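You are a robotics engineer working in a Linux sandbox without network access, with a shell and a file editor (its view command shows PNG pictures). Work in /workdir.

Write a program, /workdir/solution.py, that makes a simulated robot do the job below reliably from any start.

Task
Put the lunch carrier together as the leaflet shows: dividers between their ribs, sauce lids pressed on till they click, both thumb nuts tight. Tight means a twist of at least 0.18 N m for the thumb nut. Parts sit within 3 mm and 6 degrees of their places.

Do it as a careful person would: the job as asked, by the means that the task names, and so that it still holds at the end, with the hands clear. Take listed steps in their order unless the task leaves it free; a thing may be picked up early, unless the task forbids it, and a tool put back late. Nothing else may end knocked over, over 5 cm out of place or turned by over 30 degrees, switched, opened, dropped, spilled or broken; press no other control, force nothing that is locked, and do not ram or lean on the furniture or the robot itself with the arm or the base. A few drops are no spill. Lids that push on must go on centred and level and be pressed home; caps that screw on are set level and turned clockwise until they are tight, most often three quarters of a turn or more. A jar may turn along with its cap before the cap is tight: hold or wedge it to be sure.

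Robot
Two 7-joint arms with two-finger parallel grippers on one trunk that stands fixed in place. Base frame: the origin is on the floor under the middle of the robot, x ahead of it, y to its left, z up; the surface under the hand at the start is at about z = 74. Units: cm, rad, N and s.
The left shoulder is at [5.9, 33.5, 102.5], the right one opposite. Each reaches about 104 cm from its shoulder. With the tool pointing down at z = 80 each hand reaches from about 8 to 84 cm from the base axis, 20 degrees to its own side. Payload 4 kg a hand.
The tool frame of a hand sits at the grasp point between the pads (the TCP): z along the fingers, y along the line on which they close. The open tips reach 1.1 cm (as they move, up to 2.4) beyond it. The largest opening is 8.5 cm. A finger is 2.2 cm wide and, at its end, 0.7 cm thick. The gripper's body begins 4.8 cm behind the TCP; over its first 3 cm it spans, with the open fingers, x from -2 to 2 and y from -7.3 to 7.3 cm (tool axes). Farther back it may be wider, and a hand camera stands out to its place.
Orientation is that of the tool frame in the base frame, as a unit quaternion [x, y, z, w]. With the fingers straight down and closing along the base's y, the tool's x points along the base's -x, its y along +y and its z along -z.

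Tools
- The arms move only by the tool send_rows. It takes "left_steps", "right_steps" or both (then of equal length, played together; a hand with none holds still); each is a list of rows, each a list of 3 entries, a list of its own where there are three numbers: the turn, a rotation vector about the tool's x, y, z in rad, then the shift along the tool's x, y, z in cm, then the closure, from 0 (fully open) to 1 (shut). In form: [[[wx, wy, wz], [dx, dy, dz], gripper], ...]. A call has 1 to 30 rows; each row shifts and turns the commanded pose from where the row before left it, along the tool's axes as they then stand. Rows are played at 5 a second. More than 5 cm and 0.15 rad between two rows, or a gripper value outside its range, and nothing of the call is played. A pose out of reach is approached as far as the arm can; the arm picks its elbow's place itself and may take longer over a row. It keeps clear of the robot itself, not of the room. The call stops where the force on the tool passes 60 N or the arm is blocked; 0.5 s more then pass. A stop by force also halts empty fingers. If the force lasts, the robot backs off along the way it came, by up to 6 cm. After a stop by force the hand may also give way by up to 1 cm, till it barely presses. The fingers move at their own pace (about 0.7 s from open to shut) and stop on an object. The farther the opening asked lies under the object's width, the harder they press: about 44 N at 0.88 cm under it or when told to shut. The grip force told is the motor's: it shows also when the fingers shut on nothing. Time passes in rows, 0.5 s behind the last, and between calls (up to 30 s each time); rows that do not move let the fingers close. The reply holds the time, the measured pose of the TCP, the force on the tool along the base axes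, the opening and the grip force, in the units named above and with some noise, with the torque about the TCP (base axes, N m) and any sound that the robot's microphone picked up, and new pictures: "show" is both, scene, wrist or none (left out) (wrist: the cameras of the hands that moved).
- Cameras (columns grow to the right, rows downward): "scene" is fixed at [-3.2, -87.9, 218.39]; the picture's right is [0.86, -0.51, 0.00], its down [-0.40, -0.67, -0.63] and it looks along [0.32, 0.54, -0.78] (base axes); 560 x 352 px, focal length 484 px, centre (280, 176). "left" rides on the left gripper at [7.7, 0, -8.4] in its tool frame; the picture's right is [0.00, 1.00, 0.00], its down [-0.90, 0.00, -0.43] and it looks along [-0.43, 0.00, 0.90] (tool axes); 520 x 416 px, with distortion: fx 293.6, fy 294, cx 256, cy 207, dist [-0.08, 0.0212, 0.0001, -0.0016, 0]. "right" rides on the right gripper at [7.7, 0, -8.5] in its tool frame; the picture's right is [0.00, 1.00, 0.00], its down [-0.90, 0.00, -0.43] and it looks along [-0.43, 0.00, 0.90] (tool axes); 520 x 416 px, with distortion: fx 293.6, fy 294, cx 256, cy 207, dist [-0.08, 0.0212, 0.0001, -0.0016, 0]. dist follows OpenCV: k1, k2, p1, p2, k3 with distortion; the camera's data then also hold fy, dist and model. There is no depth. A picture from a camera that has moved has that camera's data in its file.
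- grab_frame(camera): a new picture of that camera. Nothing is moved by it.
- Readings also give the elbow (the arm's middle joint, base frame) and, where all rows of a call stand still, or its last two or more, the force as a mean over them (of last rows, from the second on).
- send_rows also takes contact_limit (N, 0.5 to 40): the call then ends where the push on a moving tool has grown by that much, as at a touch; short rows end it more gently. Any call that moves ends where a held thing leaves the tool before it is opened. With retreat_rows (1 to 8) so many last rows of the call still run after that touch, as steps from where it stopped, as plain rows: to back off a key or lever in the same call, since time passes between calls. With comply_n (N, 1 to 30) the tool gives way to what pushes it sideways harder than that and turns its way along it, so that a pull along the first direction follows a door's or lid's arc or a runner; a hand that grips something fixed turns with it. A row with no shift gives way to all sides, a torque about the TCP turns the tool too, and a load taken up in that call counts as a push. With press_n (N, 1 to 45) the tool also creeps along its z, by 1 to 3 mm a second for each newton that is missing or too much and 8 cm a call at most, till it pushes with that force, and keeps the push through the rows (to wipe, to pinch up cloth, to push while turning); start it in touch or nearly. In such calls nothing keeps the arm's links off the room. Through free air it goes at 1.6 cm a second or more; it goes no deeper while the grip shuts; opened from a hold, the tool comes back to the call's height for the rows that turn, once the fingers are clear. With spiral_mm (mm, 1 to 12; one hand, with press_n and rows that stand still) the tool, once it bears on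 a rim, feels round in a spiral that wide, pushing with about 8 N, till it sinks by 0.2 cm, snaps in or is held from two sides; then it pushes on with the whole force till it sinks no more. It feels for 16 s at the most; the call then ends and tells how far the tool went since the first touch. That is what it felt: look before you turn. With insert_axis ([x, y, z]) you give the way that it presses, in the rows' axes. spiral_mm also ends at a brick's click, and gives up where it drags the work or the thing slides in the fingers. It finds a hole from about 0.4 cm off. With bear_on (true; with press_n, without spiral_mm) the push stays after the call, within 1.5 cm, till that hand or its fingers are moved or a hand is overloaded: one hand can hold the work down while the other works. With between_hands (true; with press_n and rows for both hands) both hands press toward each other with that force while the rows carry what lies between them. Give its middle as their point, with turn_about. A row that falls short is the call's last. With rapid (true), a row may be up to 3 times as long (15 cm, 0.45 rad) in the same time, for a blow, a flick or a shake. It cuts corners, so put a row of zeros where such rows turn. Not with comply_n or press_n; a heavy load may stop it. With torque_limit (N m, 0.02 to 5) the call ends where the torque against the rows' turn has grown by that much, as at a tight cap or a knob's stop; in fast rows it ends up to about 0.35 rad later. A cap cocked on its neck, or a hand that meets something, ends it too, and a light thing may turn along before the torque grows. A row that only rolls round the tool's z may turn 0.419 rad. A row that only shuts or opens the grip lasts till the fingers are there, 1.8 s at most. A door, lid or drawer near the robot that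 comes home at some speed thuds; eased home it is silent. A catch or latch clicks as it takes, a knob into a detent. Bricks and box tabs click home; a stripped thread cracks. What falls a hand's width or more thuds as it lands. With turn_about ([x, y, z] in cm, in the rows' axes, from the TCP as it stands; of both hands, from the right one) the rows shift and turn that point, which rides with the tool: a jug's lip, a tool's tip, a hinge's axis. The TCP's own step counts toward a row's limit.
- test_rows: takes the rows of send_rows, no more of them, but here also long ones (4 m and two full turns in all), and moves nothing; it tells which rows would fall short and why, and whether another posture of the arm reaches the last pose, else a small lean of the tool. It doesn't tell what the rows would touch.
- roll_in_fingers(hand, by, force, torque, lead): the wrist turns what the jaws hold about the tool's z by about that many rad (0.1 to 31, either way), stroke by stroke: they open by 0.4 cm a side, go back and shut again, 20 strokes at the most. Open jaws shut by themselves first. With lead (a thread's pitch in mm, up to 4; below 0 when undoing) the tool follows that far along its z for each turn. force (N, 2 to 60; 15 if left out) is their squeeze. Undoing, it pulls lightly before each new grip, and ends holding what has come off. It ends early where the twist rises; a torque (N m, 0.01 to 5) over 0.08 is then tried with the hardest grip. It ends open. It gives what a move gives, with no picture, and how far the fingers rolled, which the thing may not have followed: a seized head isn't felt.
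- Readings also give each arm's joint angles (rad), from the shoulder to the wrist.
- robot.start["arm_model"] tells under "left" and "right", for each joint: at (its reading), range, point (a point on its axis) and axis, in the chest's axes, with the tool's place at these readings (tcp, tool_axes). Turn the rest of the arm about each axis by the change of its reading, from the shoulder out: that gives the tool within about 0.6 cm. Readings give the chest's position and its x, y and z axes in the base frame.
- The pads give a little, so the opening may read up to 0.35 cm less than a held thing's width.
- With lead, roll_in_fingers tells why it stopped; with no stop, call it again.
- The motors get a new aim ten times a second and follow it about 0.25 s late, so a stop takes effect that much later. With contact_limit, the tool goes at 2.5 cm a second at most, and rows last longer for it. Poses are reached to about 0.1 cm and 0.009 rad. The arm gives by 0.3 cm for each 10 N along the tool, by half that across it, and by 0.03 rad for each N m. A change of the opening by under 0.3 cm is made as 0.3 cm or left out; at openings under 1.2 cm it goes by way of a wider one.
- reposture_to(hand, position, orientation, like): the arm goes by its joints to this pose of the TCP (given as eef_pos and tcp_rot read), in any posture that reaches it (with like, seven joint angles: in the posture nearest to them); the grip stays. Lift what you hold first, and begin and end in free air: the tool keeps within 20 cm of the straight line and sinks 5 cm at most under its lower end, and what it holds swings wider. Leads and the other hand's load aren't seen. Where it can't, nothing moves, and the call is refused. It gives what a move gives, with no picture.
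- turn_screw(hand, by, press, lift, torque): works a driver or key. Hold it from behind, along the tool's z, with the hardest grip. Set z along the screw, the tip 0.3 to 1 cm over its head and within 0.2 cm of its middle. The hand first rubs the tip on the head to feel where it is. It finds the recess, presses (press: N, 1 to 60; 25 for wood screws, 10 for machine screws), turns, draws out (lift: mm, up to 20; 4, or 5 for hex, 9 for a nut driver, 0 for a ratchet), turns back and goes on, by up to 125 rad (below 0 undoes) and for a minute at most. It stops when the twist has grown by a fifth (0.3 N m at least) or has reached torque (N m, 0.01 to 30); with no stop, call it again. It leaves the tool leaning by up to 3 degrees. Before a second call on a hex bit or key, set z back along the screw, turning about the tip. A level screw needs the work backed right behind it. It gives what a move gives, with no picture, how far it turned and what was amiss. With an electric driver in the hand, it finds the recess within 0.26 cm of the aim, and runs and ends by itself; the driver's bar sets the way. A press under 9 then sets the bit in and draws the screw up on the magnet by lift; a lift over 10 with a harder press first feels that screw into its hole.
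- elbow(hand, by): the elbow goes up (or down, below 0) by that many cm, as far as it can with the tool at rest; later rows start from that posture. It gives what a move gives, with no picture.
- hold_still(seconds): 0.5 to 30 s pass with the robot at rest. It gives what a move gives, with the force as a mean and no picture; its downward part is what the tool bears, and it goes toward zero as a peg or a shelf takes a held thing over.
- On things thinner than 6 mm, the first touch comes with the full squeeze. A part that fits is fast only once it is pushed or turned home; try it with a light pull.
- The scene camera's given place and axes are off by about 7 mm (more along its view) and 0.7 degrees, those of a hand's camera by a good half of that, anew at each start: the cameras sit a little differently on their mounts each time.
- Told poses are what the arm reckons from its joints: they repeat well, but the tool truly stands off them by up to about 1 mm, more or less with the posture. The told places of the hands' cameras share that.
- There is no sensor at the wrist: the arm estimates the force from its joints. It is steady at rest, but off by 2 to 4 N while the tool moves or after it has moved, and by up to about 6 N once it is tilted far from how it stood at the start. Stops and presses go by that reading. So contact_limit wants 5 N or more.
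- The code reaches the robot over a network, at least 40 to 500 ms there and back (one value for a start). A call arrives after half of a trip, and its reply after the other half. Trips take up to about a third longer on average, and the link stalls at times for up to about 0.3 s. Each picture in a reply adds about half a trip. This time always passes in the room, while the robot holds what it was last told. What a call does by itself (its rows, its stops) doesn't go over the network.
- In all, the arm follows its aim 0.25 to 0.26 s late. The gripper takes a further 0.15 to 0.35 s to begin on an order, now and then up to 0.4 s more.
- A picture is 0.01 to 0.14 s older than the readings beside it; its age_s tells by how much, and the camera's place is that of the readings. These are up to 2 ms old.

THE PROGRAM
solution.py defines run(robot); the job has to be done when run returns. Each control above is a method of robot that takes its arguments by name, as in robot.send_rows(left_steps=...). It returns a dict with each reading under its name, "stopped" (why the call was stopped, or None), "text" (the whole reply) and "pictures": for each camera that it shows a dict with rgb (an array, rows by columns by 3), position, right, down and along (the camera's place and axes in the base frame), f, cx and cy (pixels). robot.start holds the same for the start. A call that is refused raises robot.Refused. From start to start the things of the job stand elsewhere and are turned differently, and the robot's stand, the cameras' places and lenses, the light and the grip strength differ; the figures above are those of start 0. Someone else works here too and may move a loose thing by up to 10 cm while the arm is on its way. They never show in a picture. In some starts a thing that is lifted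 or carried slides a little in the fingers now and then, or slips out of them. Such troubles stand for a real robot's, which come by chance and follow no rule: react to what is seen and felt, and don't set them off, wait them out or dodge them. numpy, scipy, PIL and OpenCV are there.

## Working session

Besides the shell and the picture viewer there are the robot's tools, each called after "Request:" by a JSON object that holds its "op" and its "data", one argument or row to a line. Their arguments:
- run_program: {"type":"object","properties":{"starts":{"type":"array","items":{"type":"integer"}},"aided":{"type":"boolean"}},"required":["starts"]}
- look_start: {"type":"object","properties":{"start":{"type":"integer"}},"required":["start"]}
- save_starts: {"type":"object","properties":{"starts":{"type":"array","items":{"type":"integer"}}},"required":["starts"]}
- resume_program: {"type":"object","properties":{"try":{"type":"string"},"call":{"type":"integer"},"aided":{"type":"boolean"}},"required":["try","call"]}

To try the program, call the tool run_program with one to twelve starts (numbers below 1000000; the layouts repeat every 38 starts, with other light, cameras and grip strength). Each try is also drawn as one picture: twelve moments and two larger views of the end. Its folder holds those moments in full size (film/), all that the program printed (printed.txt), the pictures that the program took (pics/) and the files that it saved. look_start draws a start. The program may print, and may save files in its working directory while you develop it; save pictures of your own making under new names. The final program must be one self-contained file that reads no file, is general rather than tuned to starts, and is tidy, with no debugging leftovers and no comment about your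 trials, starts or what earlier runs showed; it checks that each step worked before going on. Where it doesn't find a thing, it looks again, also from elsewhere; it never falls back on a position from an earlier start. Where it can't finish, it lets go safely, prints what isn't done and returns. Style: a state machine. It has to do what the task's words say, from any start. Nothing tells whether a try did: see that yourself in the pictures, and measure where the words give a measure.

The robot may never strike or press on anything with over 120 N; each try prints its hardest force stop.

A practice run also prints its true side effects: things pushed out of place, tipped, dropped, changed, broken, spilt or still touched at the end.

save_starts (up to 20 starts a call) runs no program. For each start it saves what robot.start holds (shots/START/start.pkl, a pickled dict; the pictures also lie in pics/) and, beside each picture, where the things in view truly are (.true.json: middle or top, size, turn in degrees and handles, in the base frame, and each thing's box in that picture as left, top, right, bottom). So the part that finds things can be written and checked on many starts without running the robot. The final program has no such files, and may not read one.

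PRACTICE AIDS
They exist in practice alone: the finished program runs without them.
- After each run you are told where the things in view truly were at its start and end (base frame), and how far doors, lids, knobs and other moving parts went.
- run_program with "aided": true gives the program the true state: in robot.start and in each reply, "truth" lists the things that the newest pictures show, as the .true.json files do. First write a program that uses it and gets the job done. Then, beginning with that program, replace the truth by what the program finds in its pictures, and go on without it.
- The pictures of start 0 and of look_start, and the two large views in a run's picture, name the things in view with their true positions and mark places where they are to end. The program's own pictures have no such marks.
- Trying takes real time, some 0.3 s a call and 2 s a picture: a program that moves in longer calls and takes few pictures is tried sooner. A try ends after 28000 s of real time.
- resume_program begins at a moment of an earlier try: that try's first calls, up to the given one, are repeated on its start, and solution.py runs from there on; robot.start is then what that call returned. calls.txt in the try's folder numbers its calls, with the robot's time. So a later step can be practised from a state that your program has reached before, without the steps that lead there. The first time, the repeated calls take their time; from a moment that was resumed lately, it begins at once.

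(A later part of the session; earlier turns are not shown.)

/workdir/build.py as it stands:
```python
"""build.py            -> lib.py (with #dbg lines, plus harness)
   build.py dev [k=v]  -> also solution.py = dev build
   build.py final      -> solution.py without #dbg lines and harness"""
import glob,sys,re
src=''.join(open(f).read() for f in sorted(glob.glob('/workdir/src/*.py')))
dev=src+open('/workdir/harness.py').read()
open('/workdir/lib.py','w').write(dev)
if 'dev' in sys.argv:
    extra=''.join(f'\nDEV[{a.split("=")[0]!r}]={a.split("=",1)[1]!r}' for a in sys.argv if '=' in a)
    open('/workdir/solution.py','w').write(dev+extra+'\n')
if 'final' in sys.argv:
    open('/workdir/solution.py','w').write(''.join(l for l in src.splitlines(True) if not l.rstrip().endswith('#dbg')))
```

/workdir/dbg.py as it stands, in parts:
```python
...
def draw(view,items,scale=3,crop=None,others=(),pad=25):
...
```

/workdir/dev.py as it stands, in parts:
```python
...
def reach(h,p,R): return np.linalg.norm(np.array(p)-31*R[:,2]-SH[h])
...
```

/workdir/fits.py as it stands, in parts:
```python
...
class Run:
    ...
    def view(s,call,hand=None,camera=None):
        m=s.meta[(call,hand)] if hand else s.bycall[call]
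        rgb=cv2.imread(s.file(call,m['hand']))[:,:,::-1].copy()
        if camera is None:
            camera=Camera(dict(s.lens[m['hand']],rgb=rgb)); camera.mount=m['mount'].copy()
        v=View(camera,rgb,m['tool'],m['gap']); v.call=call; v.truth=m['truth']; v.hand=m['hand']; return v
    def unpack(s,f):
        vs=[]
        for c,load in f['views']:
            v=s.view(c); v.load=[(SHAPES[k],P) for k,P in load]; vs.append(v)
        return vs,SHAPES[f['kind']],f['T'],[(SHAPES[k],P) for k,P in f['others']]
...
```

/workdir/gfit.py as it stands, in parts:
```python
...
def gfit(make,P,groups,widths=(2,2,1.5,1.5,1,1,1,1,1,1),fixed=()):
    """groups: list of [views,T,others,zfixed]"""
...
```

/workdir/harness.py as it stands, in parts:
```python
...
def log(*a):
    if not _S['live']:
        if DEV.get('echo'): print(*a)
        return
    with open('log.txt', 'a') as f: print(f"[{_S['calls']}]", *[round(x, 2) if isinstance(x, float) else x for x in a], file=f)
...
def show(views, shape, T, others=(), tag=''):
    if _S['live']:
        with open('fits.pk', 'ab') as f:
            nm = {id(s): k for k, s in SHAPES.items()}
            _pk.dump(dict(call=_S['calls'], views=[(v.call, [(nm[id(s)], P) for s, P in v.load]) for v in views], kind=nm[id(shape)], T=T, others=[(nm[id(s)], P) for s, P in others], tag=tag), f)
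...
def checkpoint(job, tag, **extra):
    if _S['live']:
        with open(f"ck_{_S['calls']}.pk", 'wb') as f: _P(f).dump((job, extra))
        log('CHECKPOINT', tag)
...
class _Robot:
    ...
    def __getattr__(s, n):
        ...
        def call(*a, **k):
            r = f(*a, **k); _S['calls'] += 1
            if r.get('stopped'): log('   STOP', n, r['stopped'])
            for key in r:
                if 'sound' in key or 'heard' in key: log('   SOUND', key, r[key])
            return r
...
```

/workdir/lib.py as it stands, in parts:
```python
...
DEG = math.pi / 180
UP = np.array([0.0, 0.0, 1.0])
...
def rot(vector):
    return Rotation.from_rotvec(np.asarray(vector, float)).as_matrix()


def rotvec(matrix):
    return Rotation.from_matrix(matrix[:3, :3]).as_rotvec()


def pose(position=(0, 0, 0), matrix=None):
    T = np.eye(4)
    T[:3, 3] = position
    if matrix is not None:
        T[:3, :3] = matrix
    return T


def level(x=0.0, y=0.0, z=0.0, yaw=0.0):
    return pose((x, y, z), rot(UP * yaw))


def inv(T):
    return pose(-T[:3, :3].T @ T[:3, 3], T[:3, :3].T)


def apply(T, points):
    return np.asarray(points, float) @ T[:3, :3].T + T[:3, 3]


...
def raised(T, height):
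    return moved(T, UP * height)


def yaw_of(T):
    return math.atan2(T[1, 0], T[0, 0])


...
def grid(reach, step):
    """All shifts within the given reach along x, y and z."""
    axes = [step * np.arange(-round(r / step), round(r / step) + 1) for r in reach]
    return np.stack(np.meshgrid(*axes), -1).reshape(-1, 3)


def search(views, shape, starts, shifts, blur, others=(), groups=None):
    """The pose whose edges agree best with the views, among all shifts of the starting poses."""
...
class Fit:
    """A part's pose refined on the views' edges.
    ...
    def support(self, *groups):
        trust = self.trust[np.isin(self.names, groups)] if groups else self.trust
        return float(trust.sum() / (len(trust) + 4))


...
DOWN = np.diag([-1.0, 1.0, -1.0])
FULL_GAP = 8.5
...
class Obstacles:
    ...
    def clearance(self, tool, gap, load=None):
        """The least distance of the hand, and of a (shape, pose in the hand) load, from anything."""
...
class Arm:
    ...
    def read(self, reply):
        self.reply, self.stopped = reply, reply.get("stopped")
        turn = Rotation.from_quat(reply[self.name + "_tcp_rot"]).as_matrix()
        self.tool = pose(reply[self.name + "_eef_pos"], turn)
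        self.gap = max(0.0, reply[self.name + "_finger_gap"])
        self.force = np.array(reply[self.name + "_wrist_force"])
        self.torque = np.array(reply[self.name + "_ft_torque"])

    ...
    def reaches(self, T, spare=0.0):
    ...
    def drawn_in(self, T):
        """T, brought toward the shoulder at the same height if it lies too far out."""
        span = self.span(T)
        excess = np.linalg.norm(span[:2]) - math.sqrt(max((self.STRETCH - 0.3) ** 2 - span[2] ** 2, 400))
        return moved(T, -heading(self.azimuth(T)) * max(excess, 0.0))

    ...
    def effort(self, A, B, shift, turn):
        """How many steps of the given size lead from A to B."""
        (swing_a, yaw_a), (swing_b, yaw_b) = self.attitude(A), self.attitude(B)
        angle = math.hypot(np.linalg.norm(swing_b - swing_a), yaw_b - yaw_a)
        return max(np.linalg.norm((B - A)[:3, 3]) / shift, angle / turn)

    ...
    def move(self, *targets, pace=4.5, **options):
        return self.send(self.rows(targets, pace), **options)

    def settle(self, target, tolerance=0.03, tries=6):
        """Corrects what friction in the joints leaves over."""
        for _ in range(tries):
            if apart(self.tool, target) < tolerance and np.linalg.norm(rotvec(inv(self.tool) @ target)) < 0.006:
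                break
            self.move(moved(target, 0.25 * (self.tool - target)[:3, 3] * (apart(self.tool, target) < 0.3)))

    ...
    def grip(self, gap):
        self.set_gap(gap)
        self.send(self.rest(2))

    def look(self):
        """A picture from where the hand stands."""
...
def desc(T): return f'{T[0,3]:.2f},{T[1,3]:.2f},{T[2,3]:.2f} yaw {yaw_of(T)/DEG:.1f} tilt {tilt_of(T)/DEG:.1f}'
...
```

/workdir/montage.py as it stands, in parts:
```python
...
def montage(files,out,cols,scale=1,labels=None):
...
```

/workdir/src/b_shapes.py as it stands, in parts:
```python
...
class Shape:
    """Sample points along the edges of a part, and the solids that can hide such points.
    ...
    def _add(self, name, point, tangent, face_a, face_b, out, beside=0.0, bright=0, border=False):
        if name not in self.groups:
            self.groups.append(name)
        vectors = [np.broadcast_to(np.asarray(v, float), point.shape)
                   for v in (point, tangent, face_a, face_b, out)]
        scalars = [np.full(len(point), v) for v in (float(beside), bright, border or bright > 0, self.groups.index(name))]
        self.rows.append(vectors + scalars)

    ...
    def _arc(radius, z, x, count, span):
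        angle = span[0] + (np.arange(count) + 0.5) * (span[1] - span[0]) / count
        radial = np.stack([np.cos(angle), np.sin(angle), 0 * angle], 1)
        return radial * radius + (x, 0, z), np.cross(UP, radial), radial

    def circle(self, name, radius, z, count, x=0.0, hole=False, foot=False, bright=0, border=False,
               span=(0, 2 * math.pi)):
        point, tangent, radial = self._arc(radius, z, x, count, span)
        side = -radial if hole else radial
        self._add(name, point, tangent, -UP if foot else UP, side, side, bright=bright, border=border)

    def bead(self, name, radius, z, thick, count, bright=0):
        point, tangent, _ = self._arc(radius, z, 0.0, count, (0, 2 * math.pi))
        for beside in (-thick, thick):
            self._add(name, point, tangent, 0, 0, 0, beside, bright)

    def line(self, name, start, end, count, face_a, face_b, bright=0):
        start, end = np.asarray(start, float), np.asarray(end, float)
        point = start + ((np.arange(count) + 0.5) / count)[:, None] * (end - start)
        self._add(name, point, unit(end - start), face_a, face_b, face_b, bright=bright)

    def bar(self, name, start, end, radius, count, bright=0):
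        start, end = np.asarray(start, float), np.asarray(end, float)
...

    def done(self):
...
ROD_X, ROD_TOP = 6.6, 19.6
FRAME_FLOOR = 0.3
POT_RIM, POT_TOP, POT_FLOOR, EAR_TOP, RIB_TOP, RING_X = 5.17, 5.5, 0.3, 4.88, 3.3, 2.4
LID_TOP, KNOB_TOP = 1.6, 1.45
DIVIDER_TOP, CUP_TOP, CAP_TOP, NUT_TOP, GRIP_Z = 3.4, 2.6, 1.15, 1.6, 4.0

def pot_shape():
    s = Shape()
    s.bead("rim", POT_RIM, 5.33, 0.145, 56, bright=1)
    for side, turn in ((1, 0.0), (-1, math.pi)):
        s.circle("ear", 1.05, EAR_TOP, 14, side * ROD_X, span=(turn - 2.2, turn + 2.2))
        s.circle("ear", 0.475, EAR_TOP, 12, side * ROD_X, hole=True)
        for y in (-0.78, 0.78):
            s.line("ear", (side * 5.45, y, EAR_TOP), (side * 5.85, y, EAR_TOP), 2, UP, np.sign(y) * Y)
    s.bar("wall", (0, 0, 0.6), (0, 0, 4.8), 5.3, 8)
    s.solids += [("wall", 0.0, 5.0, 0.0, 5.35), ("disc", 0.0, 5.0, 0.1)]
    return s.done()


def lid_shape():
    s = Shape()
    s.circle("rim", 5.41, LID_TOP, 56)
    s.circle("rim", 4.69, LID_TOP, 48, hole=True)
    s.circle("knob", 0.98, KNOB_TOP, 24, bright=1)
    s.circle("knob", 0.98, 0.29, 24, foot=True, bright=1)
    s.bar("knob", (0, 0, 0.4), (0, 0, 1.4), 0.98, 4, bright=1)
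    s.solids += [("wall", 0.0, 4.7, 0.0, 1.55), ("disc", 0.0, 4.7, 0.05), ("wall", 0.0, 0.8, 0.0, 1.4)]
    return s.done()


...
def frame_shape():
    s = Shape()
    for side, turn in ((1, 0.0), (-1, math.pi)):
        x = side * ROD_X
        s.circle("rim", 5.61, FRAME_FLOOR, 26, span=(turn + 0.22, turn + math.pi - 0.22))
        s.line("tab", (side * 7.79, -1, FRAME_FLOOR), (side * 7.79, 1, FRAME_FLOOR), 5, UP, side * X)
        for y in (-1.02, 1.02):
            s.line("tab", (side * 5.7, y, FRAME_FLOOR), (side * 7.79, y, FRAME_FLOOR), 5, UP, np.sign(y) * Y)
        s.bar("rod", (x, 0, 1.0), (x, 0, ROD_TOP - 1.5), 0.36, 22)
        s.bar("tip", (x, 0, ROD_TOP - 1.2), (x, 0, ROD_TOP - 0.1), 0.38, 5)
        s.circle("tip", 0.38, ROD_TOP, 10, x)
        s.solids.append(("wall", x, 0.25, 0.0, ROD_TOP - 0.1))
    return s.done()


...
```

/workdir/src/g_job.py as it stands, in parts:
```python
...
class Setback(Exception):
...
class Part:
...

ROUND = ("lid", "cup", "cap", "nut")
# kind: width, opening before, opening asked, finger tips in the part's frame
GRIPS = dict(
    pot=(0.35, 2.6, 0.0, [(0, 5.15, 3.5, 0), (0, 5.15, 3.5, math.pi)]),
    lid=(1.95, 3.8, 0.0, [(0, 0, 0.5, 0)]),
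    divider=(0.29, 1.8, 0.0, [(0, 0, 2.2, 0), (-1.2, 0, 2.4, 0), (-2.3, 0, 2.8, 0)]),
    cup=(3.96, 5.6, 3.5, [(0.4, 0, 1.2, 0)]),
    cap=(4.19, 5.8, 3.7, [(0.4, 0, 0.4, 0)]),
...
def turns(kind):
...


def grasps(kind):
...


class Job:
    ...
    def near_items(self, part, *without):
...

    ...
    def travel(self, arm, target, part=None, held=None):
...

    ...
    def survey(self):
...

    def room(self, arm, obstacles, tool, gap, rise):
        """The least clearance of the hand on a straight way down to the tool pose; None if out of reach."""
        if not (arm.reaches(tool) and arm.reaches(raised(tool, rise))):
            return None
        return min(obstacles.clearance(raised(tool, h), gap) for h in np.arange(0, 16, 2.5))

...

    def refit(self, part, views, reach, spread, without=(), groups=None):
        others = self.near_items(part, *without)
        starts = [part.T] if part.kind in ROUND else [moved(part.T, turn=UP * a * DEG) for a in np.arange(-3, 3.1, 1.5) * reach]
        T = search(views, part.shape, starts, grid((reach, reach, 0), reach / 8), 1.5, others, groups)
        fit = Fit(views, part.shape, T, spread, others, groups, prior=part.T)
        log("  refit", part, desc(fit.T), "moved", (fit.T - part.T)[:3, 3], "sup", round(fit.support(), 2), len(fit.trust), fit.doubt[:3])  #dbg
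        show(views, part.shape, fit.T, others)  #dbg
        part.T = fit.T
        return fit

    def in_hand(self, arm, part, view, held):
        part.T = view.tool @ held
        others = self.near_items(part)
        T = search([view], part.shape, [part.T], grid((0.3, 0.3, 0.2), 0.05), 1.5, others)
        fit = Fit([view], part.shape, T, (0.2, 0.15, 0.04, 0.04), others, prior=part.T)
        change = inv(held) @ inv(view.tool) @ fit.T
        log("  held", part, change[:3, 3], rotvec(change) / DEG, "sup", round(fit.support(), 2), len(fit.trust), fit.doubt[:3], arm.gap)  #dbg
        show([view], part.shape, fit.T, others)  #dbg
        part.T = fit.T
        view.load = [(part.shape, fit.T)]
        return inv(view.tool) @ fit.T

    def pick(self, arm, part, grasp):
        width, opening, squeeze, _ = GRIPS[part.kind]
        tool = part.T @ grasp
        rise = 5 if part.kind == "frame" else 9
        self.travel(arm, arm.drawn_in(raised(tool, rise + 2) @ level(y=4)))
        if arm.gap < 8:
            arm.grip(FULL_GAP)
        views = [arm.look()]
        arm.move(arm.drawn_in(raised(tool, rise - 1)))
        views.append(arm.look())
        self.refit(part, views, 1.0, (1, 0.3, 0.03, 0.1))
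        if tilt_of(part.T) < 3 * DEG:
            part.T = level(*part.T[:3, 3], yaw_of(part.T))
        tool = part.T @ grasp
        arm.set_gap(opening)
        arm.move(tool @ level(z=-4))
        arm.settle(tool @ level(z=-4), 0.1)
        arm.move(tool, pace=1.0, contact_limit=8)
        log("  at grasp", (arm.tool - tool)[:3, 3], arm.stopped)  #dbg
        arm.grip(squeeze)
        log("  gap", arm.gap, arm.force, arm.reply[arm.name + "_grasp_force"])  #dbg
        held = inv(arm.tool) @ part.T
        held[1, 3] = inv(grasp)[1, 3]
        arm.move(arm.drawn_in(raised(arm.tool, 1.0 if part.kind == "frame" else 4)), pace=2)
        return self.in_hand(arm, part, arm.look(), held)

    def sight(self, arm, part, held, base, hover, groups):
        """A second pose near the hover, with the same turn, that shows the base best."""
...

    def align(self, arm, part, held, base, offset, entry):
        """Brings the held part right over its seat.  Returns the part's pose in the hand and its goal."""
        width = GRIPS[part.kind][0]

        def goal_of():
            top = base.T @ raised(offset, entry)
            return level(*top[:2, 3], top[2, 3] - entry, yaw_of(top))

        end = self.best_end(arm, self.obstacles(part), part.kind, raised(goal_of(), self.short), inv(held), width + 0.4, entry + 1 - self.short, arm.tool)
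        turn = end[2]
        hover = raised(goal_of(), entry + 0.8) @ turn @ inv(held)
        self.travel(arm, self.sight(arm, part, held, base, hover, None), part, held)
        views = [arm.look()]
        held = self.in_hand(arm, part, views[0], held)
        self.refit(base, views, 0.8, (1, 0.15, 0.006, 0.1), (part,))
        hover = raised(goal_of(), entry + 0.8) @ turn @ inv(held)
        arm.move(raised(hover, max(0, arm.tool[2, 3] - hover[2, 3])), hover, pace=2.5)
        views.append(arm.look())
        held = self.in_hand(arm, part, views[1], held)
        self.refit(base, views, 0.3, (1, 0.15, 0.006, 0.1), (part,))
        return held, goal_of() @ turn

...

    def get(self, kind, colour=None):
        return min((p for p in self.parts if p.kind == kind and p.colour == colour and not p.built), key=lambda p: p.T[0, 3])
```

View /workdir/v/m.png

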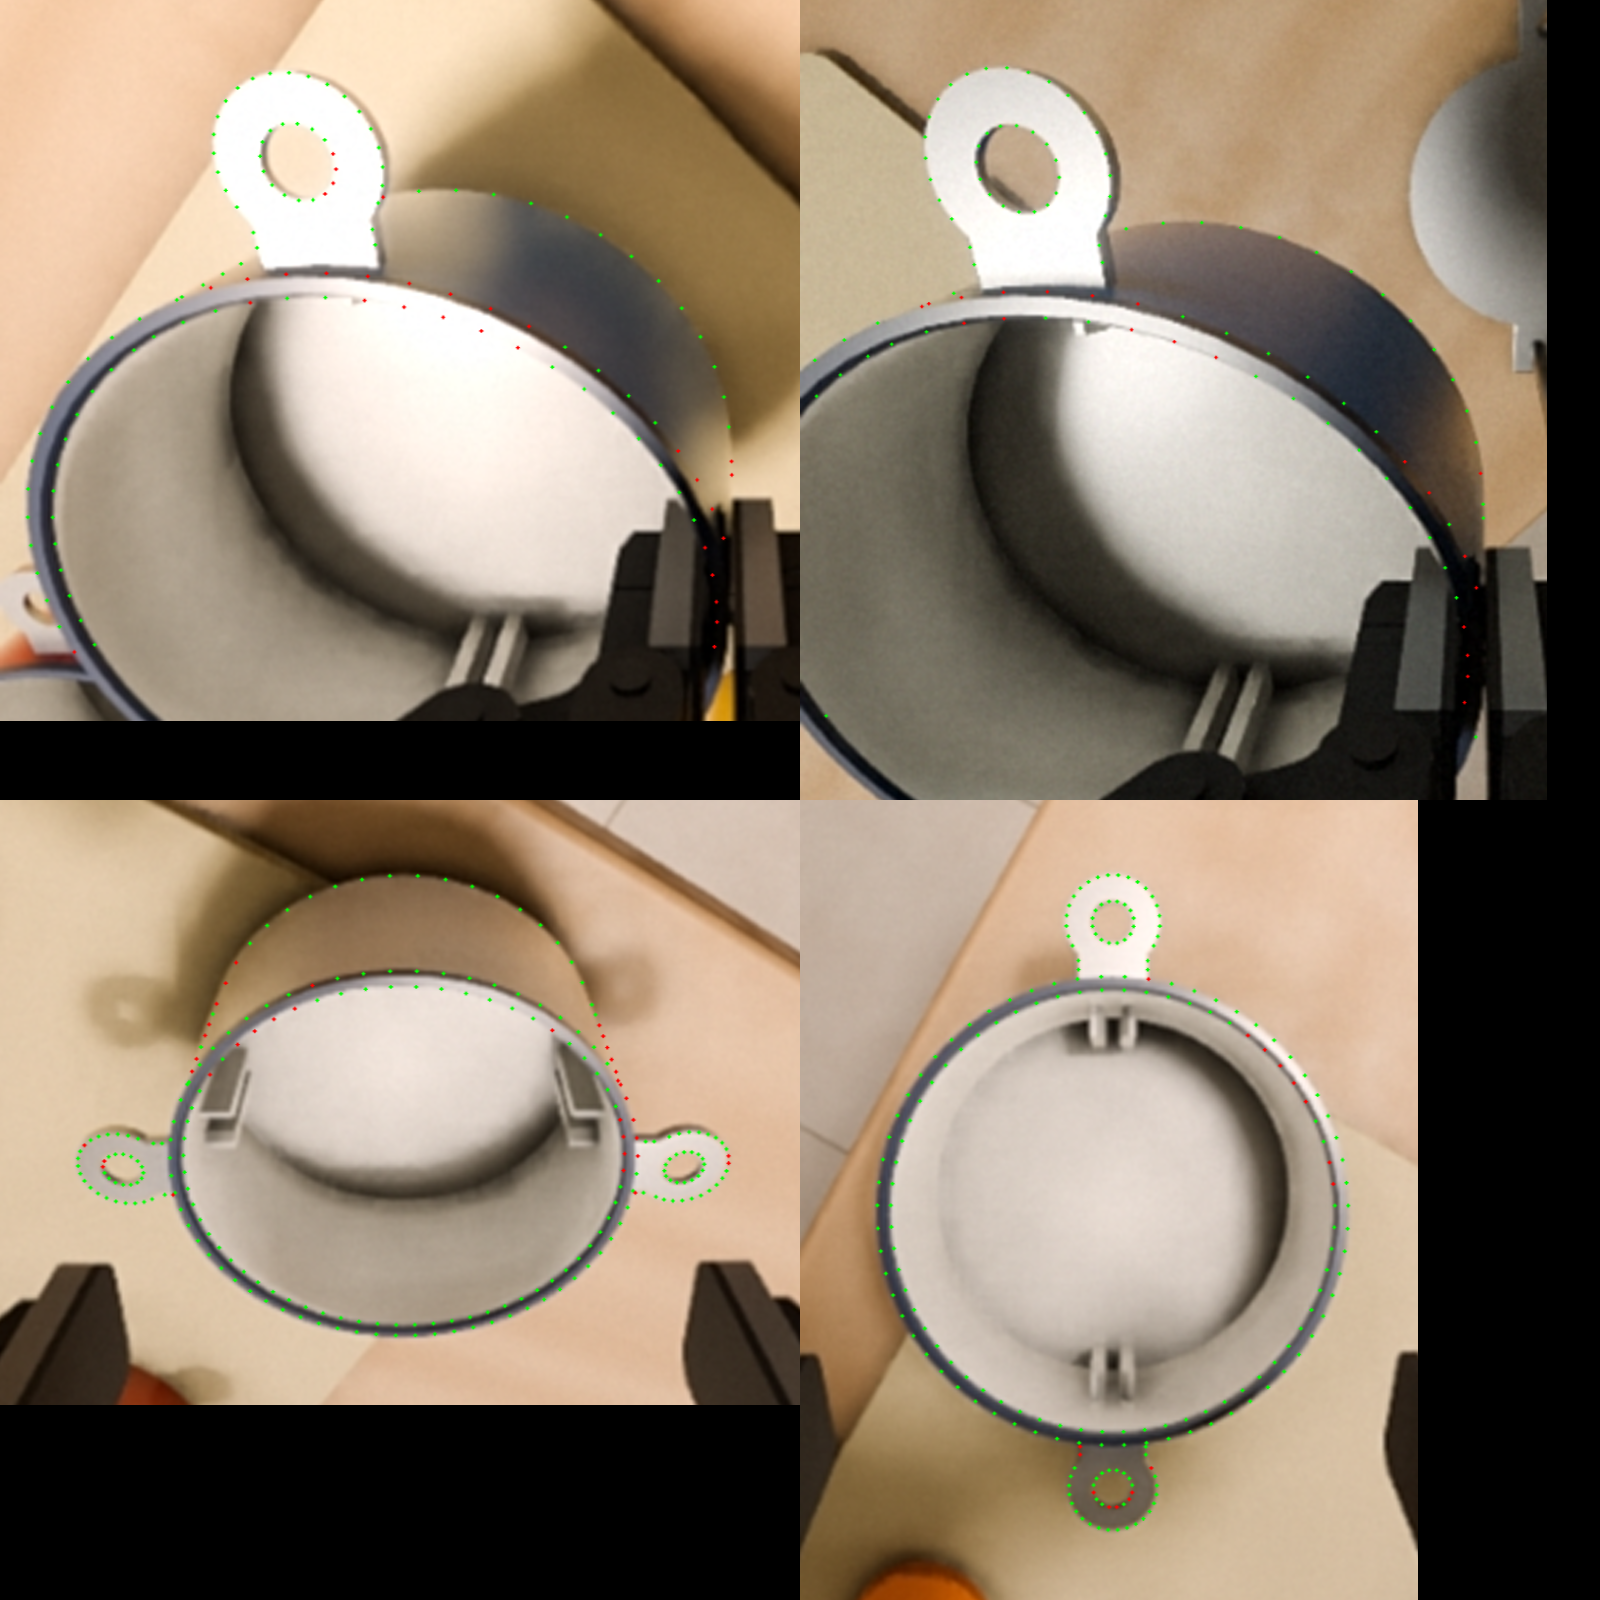

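```bash
cd /workdir && python - <<'E'
s=open('src/b_shapes.py').read()
a=s.index('def pot_shape():'); b=s.index('def lid_shape():')
s=s[:a]+'''def pot_shape():
    s = Shape()
    s.circle("rim", 5.31, 5.4, 64, border=True)
    s.circle("rim", 5.05, 5.4, 64, hole=True, border=True)
    s.circle("rim", 5.04, 5.26, 64, hole=True, foot=True, bright=1)
    for side, turn in ((1, 0.0), (-1, math.pi)):
        s.circle("ear", 1.055, EAR_TOP, 20, side * ROD_X, span=(turn - 2.2, turn + 2.2))
        s.circle("ear", 0.472, EAR_TOP, 16, side * ROD_X, hole=True)
        for y in (-0.78, 0.78):
            s.line("ear", (side * 5.45, y, EAR_TOP), (side * 5.85, y, EAR_TOP), 2, UP, np.sign(y) * Y)
        s.solids.append(("disc", side * ROD_X, 1.0, EAR_TOP - 0.1))
        s.solids.append(("disc", side * 5.6, 0.8, EAR_TOP - 0.1))
    s.bar("wall", (0, 0, 0.6), (0, 0, 4.8), 5.28, 8)
    s.circle("wall", 5.26, 0.0, 48, foot=True)
    s.solids += [("wall", 0.0, 5.15, 0.0, 5.35), ("disc", 0.0, 5.1, 0.1)]
    return s.done()


'''+s[b:]
s=s.replace('''    def bead(self, name, radius, z, thick, count, bright=0):
        point, tangent, _ = self._arc(radius, z, 0.0, count, (0, 2 * math.pi))
        for beside in (-thick, thick):
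            self._add(name, point, tangent, 0, 0, 0, beside, bright)

''','')
open('src/b_shapes.py','w').write(s)
E
python build.py; cat > t.py <<'E'
from gfit import *
import time
r=Run('009_start10'); held=None
for f in r.fits:
    if f['kind']=='pot' and f['call']>=48:
        (v,),sh,T,o=r.unpack(f); v.load=[]
        if held is None: held=inv(v.tool)@T
        t=time.time()
        starts=[v.tool@level(z=1.5)@pose(matrix=rot(Y*p*DEG))@level(z=-1.5)@held@level(yaw=a*DEG) for p in np.arange(-10,11,2) for a in np.arange(-12,12.1,1.5)]
        T=search([v],sh,starts,grid((.2,.1,1.2),.1)@v.tool[:3,:3].T,2.0,o)
        F=Fit([v],sh,T,(.2,.2,.05,.05),o); new=inv(v.tool)@F.T
        d=inv(held)@new
        print(f['call'],d[:3,3],rotvec(d)/DEG,round(F.support(),2),round(F.support('ear'),2),'grip pt',apply(new,(0,-5.15,4.5)),round(time.time()-t,2)); held=new
def make(P):
    s=Shape()
    for side, turn in ((1, 0.0), (-1, math.pi)):
        x = side * P['x']
        s.circle("rim", P['r'], P['z'], 26, span=(turn + 0.22, turn + math.pi - 0.22))
        s.line("tab", (side * P['tx'], -1, P['z']), (side * P['tx'], 1, P['z']), 5, UP, side * X)
        for y in (-P['ty'], P['ty']):
            s.line("tab", (side * 5.7, y, P['z']), (side * 7.79, y, P['z']), 5, UP, np.sign(y) * Y)
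        s.bar("rod", (x, 0, 1.0), (x, 0, 18), P['rr'], 22)
        s.bar("tip", (x, 0, 18.5), (x, 0, 19.4), P['tr'], 5)
        s.circle("top", P['tt'], P['top'], 12, x)
        s.solids.append(("wall", x, 0.25, 0.0, ROD_TOP - 0.1))
    return s.done()
groups=[]
for rn in ('009_start0','009_start10'):
    r=Run(rn)
    for f in r.fits:
        if f['kind']=='frame' and f['call'] in (28,33,39,52,64):
            vs,sh,T,o=r.unpack(f)
            if f['call']==33: vs[0].load=[]
            groups.append([vs,T,o,False])
S=gfit(make,dict(x=6.6,r=5.61,z=.3,tx=7.79,ty=1.02,rr=.32,tr=.38,tt=.36,top=19.6),groups,fixed=('z','x'))
print([desc(g[1]) for g in groups])
montage([draw(groups[i][0][j],[(S,groups[i][1])],3,760) for i,j in ((0,0),(0,1),(1,0),(2,0),(3,0),(5,0))],'v/m.png',3)
E
OMP_NUM_THREADS=1 python t.py
```

```text
48 [ 0.007 -0.007 -0.018] [-0.161 -0.1   -0.025] 0.61 0.78 grip pt [-0.01   0.062  1.52 ] 0.65
50 [-0.015  0.012 -0.013] [-0.042  0.218  0.026] 0.69 0.81 grip pt [-0.005  0.047  1.53 ] 0.63
52 [-0.075 -0.021 -0.451] [-0.253 -0.189 -4.305] 0.7 0.82 grip pt [-0.483  0.032  1.957] 0.65
62 [-0.092  0.024  0.019] [ 0.331  1.362 -0.151] 0.71 0.81 grip pt [-0.482  0.034  1.969] 0.7
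64 [-0.007 -0.008 -0.007] [-0.1    0.059  0.034] 0.72 0.83 grip pt [-0.481  0.034  1.967] 0.71
74 [0.002 0.012 0.009] [ 0.121  0.004 -0.066] 0.72 0.83 grip pt [-0.485  0.031  1.968] 0.69
76 [-0.006 -0.011 -0.003] [-0.08   0.032  0.049] 0.71 0.81 grip pt [-0.484  0.036  1.964] 0.7
{'r': '5.608±0.007', 'tx': '7.754±0.015', 'ty': '1.060±0.009', 'rr': '0.383±0.003', 'tr': '0.403±0.006', 'tt': '0.306±0.005', 'top': '19.417±0.045'}
{'top': (0.62, 193), 'rod': (0.72, 1021), 'tab': (0.67, 335), 'tip': (0.6, 148), 'rim': (0.83, 655)}
['61.79,8.95,74.19 yaw -6.0 tilt 0.1', '62.18,8.90,75.05 yaw -5.9 tilt 1.1', '52.95,5.39,74.19 yaw -44.6 tilt 0.0', '52.97,5.40,74.14 yaw -44.6 tilt 0.1', '70.32,9.09,74.17 yaw -127.4 tilt 0.1', '69.95,8.58,74.78 yaw -127.3 tilt 1.9', '53.12,5.85,74.13 yaw -45.9 tilt 0.1', '53.11,5.87,74.18 yaw -45.9 tilt 0.0', '53.11,5.89,74.18 yaw -46.0 tilt 0.0']
```

View /workdir/v/m.png

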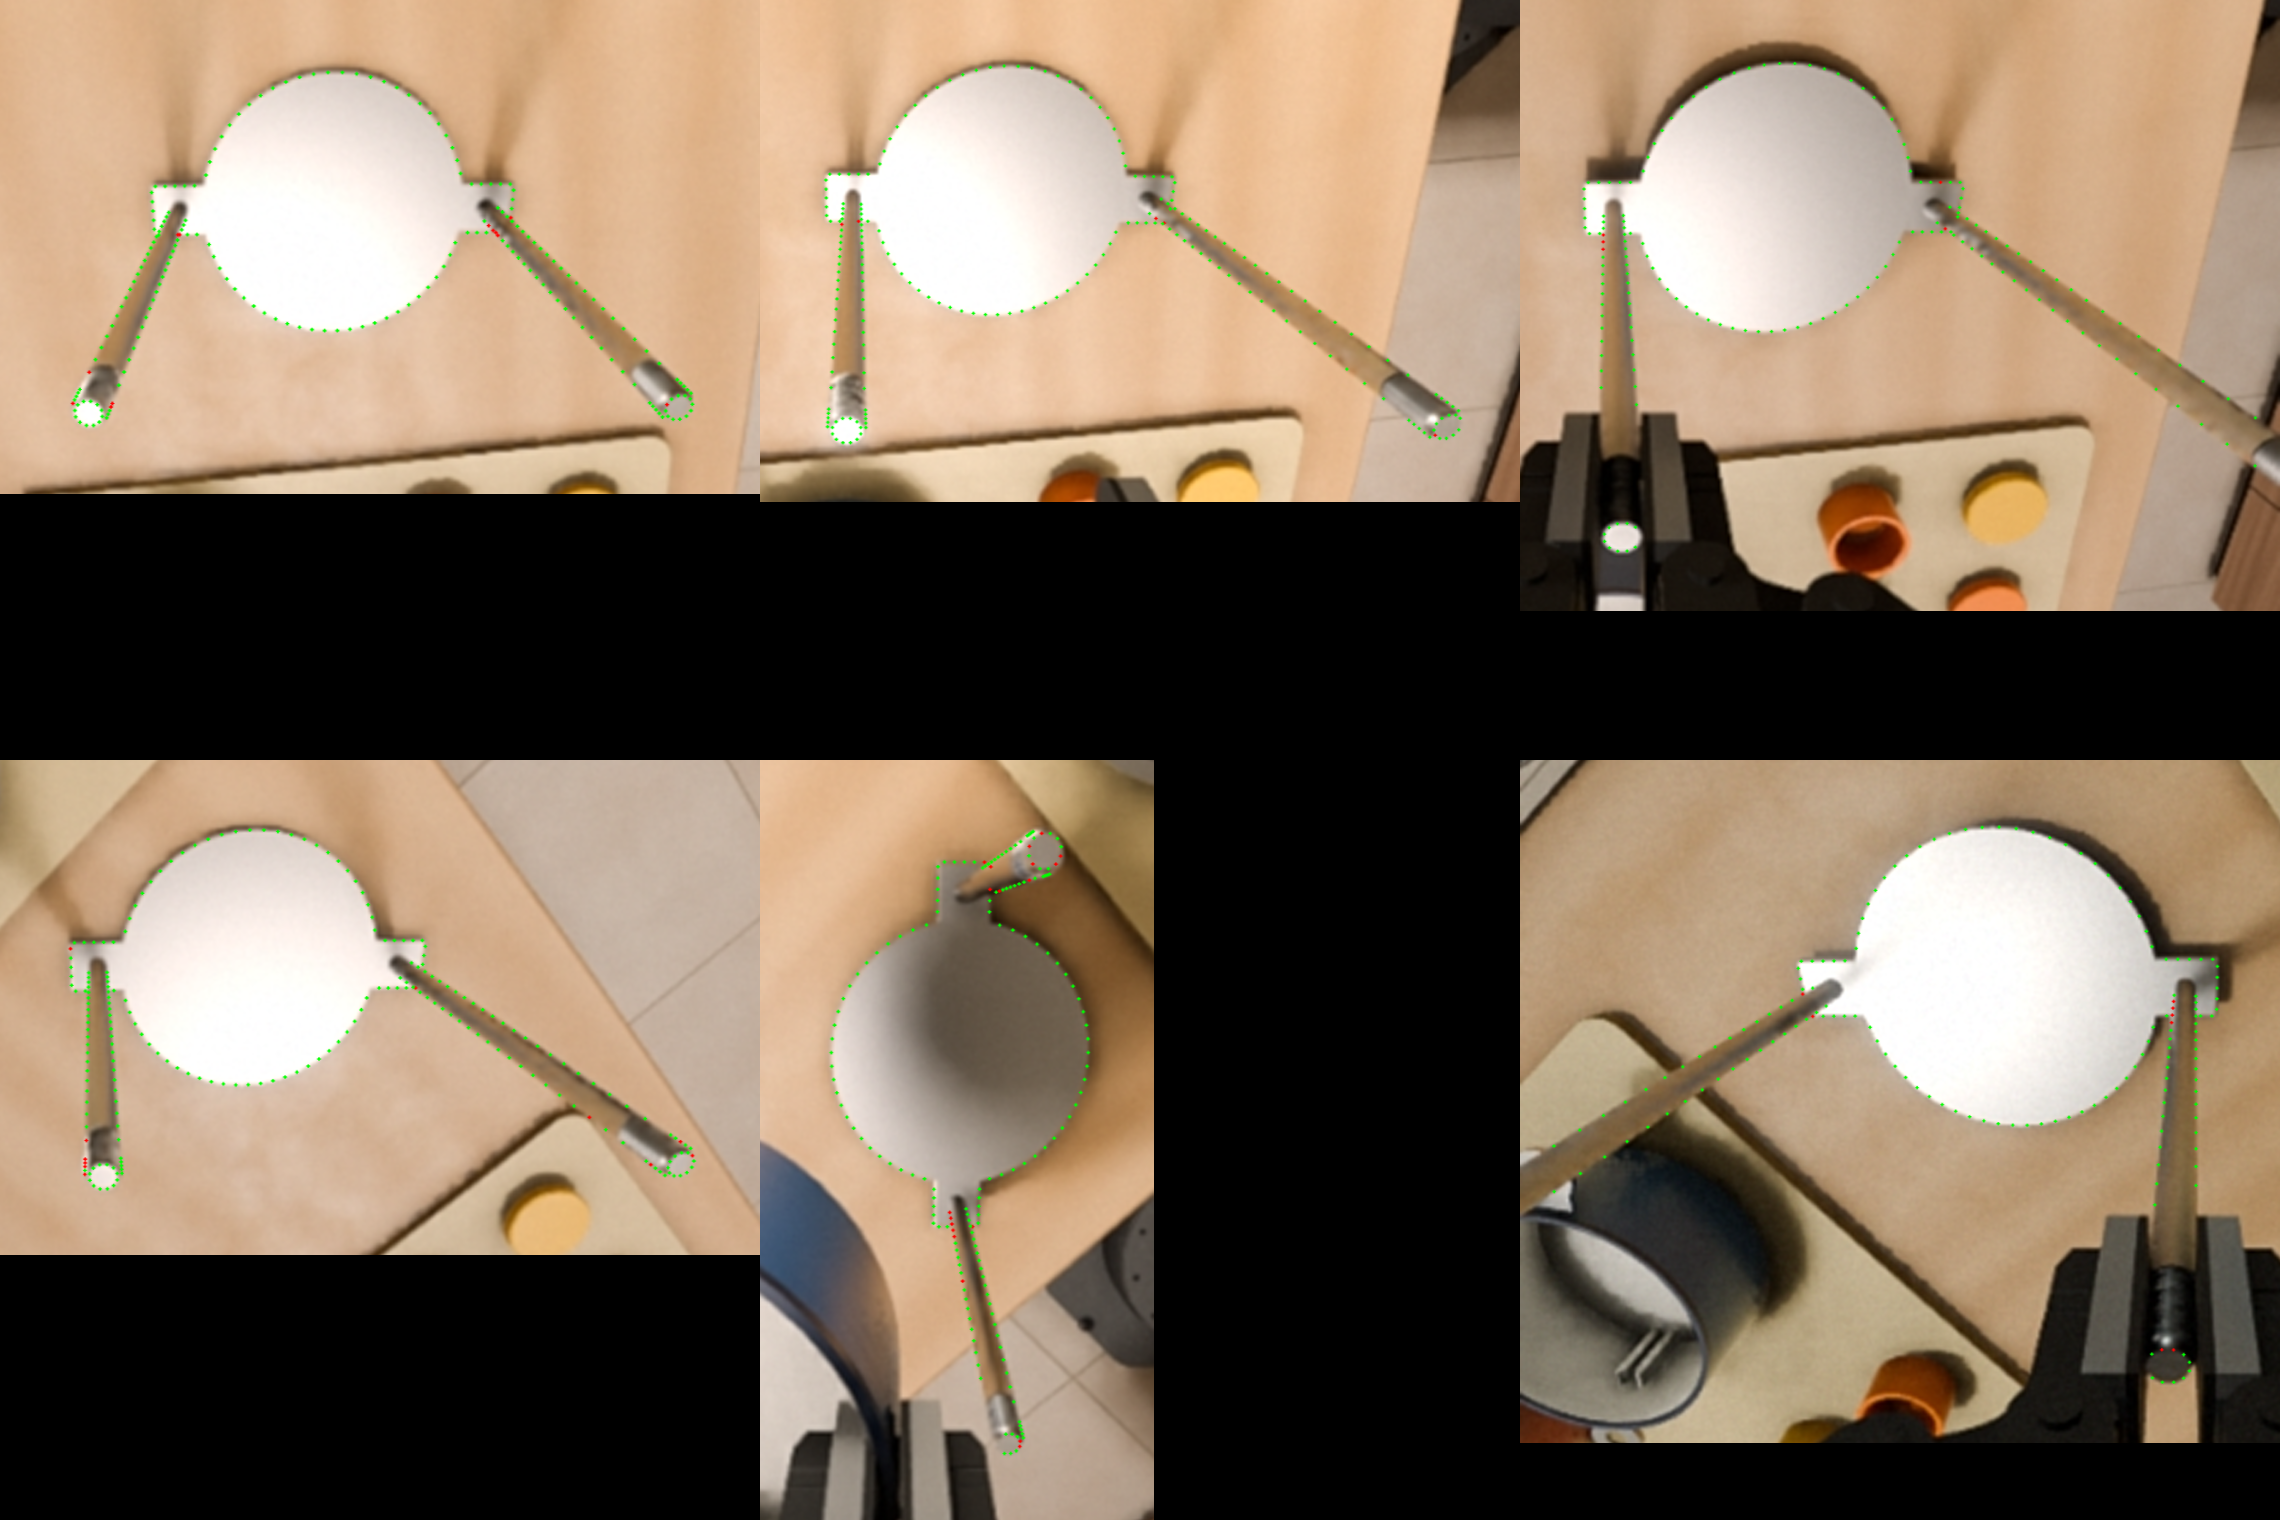

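```bash
cd /workdir
python - <<'E'
s=open('src/b_shapes.py').read()
s=s.replace("FRAME_FLOOR = 0.3","FRAME_FLOOR = 0.45").replace("side * 7.79","side * 7.77").replace("(-1.02, 1.02)","(-1.05, 1.05)").replace("ROD_TOP - 1.5), 0.36, 22)","ROD_TOP - 1.5), 0.385, 22)").replace("ROD_TOP - 0.1), 0.38, 5)","ROD_TOP - 0.2), 0.4, 5)").replace('s.circle("tip", 0.38, ROD_TOP, 10, x)','s.circle("tip", 0.31, ROD_TOP, 12, x)').replace('("wall", x, 0.25, 0.0','("wall", x, 0.3, 0.0')
s=s.replace('''        s.solids.append(("wall", x, 0.3, 0.0, ROD_TOP - 0.1))''','''        s.solids += [("wall", x, 0.25, 0.0, ROD_TOP - 0.1)]''')
open('src/b_shapes.py','w').write(s)
s=open('src/g_job.py').read()
a=s.index('    def room(self'); b=s.index('    def refit(')
s=s[:a]+'''    def room(self, arm, obstacles, T, grasp, gap, rise):
        """The least clearance of the hand while it holds a part on its way down to T; None if out of reach."""
        if not (arm.reaches(T @ grasp) and arm.reaches(T @ level(z=rise) @ grasp)):
            return None
        return min(obstacles.clearance(T @ level(z=h) @ grasp, gap) for h in (0, 0.7, 1.5, 3, 5, 7.5, 10, 13))

    def best_end(self, arm, obstacles, kind, seats, grasp, gap, start):
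        best = None
        for seat in seats:
            for turn in turns(kind):
                T = seat.goal() @ turn
                room = self.room(arm, obstacles, T, grasp, gap, seat.entry + 1)
                if room is not None and room > 0.1:
                    cost = seat.cost + 0.3 * arm.effort(start, T @ grasp, 100, 1.0) + 0.5 / min(room, 2.0)
                    if best is None or cost < best[0]:
                        best = cost, T @ grasp, turn, seat
        return best

    def plan(self, arm, part, seats):
        width, opening, _, _ = GRIPS[part.kind]
        obstacles, best = self.obstacles(part), None
        for grasp, cost in grasps(part.kind):
            if best and cost > best[0]:
                continue
            pick = self.best_end(arm, obstacles, part.kind, [Seat(part, np.eye(4), 1.0, upright=False)], grasp, opening, arm.tool)
            drop = pick and self.best_end(arm, obstacles, part.kind, seats, grasp, width + 0.4, pick[1])
            if drop and (best is None or cost + pick[0] + drop[0] < best[0]):
                best = cost + pick[0] + drop[0], pick[2] @ grasp
        return best

'''+s[b:]
s=s.replace('''ROUND = (''','''class Seat:
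    """Where a part is to be let go, relative to a base part.  It first meets it `entry` cm higher."""

    def __init__(self, base, offset, entry, cost=0.0, loose=False, upright=True):
        self.base, self.offset, self.entry, self.cost, self.loose, self.upright = base, offset, entry, cost, loose, upright

    def goal(self):
        T = self.base.T
        if self.upright:
            height = self.offset[2, 3] + self.entry
            T = level(*apply(T, UP * height) - UP * height, yaw_of(T))
        return T @ self.offset


ROUND = (''')
a=s.index('    def in_hand('); b=s.index('    def pick(')
s=s[:a]+'''    def in_hand(self, arm, part, view, held):
        part.T = view.tool @ held
        others, shape = self.near_items(part), part.shape
        spread = (0.2, 0.2, 0.03, 0.03)
        fit = Fit([view], shape, part.T, spread, others)
        spins = np.arange(-15, 15.1, 1.5) if part.kind == "pot" else [0]
        starts = [view.tool @ level(z=1.5) @ pose(matrix=rot(Y * pitch * DEG)) @ level(z=-1.5) @ held @ level(yaw=spin * DEG)
                  for pitch in (-6, -3, 0, 3, 6) for spin in spins]
        shifts = grid((0.2 if part.kind == "pot" else 1.2, 0.1, 1.0), 0.1) @ view.tool[:3, :3].T
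        slid = Fit([view], shape, search([view], shape, starts, shifts, 2.0, others), spread, others)
        log("    sup", fit.support(), slid.support())  #dbg
        if slid.support() > fit.support() + 0.04:
            fit = slid
        change = inv(view.tool) @ fit.T
        log("  held", part, (change - held)[:3, 3], rotvec(change @ inv(held)) / DEG, "sup", round(fit.support(), 2), len(fit.trust), fit.doubt[:3], arm.gap)  #dbg
        show([view], part.shape, fit.T, others)  #dbg
        part.T = fit.T
        view.load = [(part.shape, fit.T)]
        return inv(view.tool) @ fit.T

'''+s[b:]
a=s.index('    def align('); b=s.index('    def get(')
s=s[:a]+'''    def align(self, arm, part, held, seats):
        """Brings the held part right over its seat.  Returns the part's pose in the hand and its goal."""
        width = GRIPS[part.kind][0]
        _, _, turn, seat = self.best_end(arm, self.obstacles(part), part.kind, seats, inv(held), width + 0.4, arm.tool)
        base = seat.base
        hover = seat.goal() @ turn @ level(z=seat.entry + 0.8) @ inv(held)
        self.travel(arm, self.sight(arm, part, held, base, hover, None), part, held)
        views = [arm.look()]
        held = self.in_hand(arm, part, views[0], held)
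        self.refit(base, views, 0.8, (1, 0.15, 0.006, 0.1), (part,))
        hover = seat.goal() @ turn @ level(z=seat.entry + 0.8) @ inv(held)
        arm.move(raised(hover, max(0, arm.tool[2, 3] - hover[2, 3])), hover, pace=2.5)
        views.append(arm.look())
        held = self.in_hand(arm, part, views[1], held)
        self.refit(base, views, 0.3, (1, 0.15, 0.006, 0.1), (part,))
        return held, seat.goal() @ turn, seat

    def lower(self, arm, held, goal, seat):
        def at(height):
            return goal @ level(z=height) @ inv(held)
        arm.settle(at(seat.entry + 0.3))
        log("  settled", (arm.tool - at(0))[:3, 3], rotvec(arm.tool @ inv(at(0))) / DEG, arm.force)  #dbg
        arm.move(at(max(seat.entry - 1.0, 0.4)), pace=0.4, contact_limit=6)
        log("  entered", (arm.tool - at(0))[:3, 3], arm.force)  #dbg
        if arm.stopped:
            return False
        arm.move(at(0 if seat.loose else -0.4), pace=0.6, contact_limit=7)
        log("  seated", (arm.tool - at(0))[:3, 3], arm.force)  #dbg
        return True

    def release(self, arm, part, held, extra):
        part.T = arm.tool @ held
        arm.grip(arm.gap + extra)
        arm.move(arm.drawn_in(part.T @ level(z=6) @ inv(held)), pace=2)

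    def mount(self, part, seats, arm):
        log("==", part, arm.name, arm.reply["time_s"])  #dbg
        plan = self.plan(arm, part, seats)
        log("  plan", plan[0], desc(plan[1] @ pose(matrix=DOWN)))  #dbg
        held = self.pick(arm, part, plan[1])
        checkpoint(self, f"held {part}", held=held, part=part, seats=seats)  #dbg
        for attempt in range(3):
            held, goal, seat = self.align(arm, part, held, seats)
            if self.lower(arm, held, goal, seat):
                break
            arm.move(raised(arm.tool, 1.5))
        else:
            raise Setback("no entry")
        self.release(arm, part, held, 0.8 if part.kind not in ("cup", "cap") else 0.6)
        part.built = True
        if part.kind == "divider":
            part.T = seats[0].goal()
        if part.kind != "pot" and self.obstacles().clearance(arm.tool, FULL_GAP) > 0.3:
            arm.grip(FULL_GAP)
        self.refit(part, [arm.look()], 0.5, (0.5, 0.5, 0.03, 0.1))
        log("  rel", desc(inv(seats[0].goal()) @ part.T))  #dbg
        return part

    def shift(self, part, goal, arm):
        log("== shift", part, arm.name, arm.reply["time_s"])  #dbg
        seats = [Seat(Part(part.kind, goal), np.eye(4), 0)]
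        plan = self.plan(arm, part, seats)
        log("  plan", plan[0], desc(plan[1] @ pose(matrix=DOWN)))  #dbg
        held = self.pick(arm, part, plan[1])
        end = self.best_end(arm, self.obstacles(part), part.kind, seats, inv(held), 3, arm.tool)
        if part.kind == "frame":
            arm.move(raised(end[1], 1), pace=2.5)
        else:
            self.travel(arm, raised(end[1], 2), part, held)
        arm.move(raised(end[1], -1.2), pace=0.4, contact_limit=6)
        log("  seated", (arm.tool - end[1])[:3, 3], arm.force)  #dbg
        self.release(arm, part, held, 2)
        arm.grip(FULL_GAP)
        self.refit(part, [arm.look()], 0.5, (0.5, 0.5, 0.03, 0.1))

'''+s[b:]
s=s.replace("divider=(0.29, 1.8, 0.0, [(0, 0, 2.2, 0), (-1.2, 0, 2.4, 0), (-2.3, 0, 2.8, 0)])","divider=(0.29, 1.8, 0.0, [(-1.5, 0, 1.4, 0), (-1.5, 0, 1.8, 0), (-1.5, 0, 2.2, 0)])")
open('src/g_job.py','w').write(s)
s=open('harness.py').read()
s=s.replace("if r.get('stopped'): log('   STOP', n, r['stopped'])","if r.get('stopped') and 'as much as was asked' not in r['stopped']: log('   STOP', n, r['stopped'])")
s=s.replace("""            for key in r:
                if 'sound' in key or 'heard' in key: log('   SOUND', key, r[key])""","""            for key in r:
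                if not (key.startswith(('left_', 'right_', 'chest')) or key in ('stopped', 'text', 'time_s', 'pictures', 'truth')) and not key.startswith('stopped'): log('   KEY', key[:200], str(r[key])[:200])""")
open('harness.py','w').write(s)
E
cat > exp/a.py <<'E'
def divider_seats(pot):
    out=[Seat(pot,level(z=POT_FLOOR),RIB_TOP-POT_FLOOR)]
    for roll in (-4.5,4.5):
        out.append(Seat(pot,level(z=RIB_TOP-.2)@pose(matrix=rot(X*roll*DEG))@level(z=-1.4),1.6,3.0,loose=True))
    return out
def main(robot):
    job=Job(robot); L,R=job.arms['left'],job.arms['right']
    job.survey(); checkpoint(job,'surveyed')
    frame=job.get('frame')
    y=max(max(p.T[1,3] for p in job.parts if p.kind=='lid')+16.5,0)
    goal=level(53,y,74,-45*DEG)
    job.shift(frame,goal,L if job.plan(L,frame,[Seat(Part('frame',goal),np.eye(4),0)]) else R); checkpoint(job,'frame')
    frame.built=True; z=FRAME_FLOOR
    for colour in ('blue','white','red'):
        pot=job.mount(job.get('pot',colour),[Seat(frame,level(z=z),ROD_TOP-z-EAR_TOP+0.2)],L); checkpoint(job,colour)
        if colour=='red': break
        job.mount(job.get('divider'),divider_seats(pot),R); checkpoint(job,'div')
        lid=job.mount(job.get('lid'),[Seat(pot,level(z=POT_TOP-1.35),1.4)],R); checkpoint(job,'lid')
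        z=lid.T[2,3]+LID_TOP-frame.T[2,3]
    cups={}
    for colour,x in (('yellow',-RING_X),('orange',RING_X)):
        cups[colour]=job.mount(job.get('cup',colour),[Seat(pot,level(x,0,POT_FLOOR),0.5)],L); checkpoint(job,'cup')
    for colour in cups:
        job.mount(job.get('cap',colour),[Seat(cups[colour],level(z=CUP_TOP-.5),0.6)],L); checkpoint(job,'cap')
E
python build.py dev script=a && python -c "import lib"
```

```text
(no output)
```

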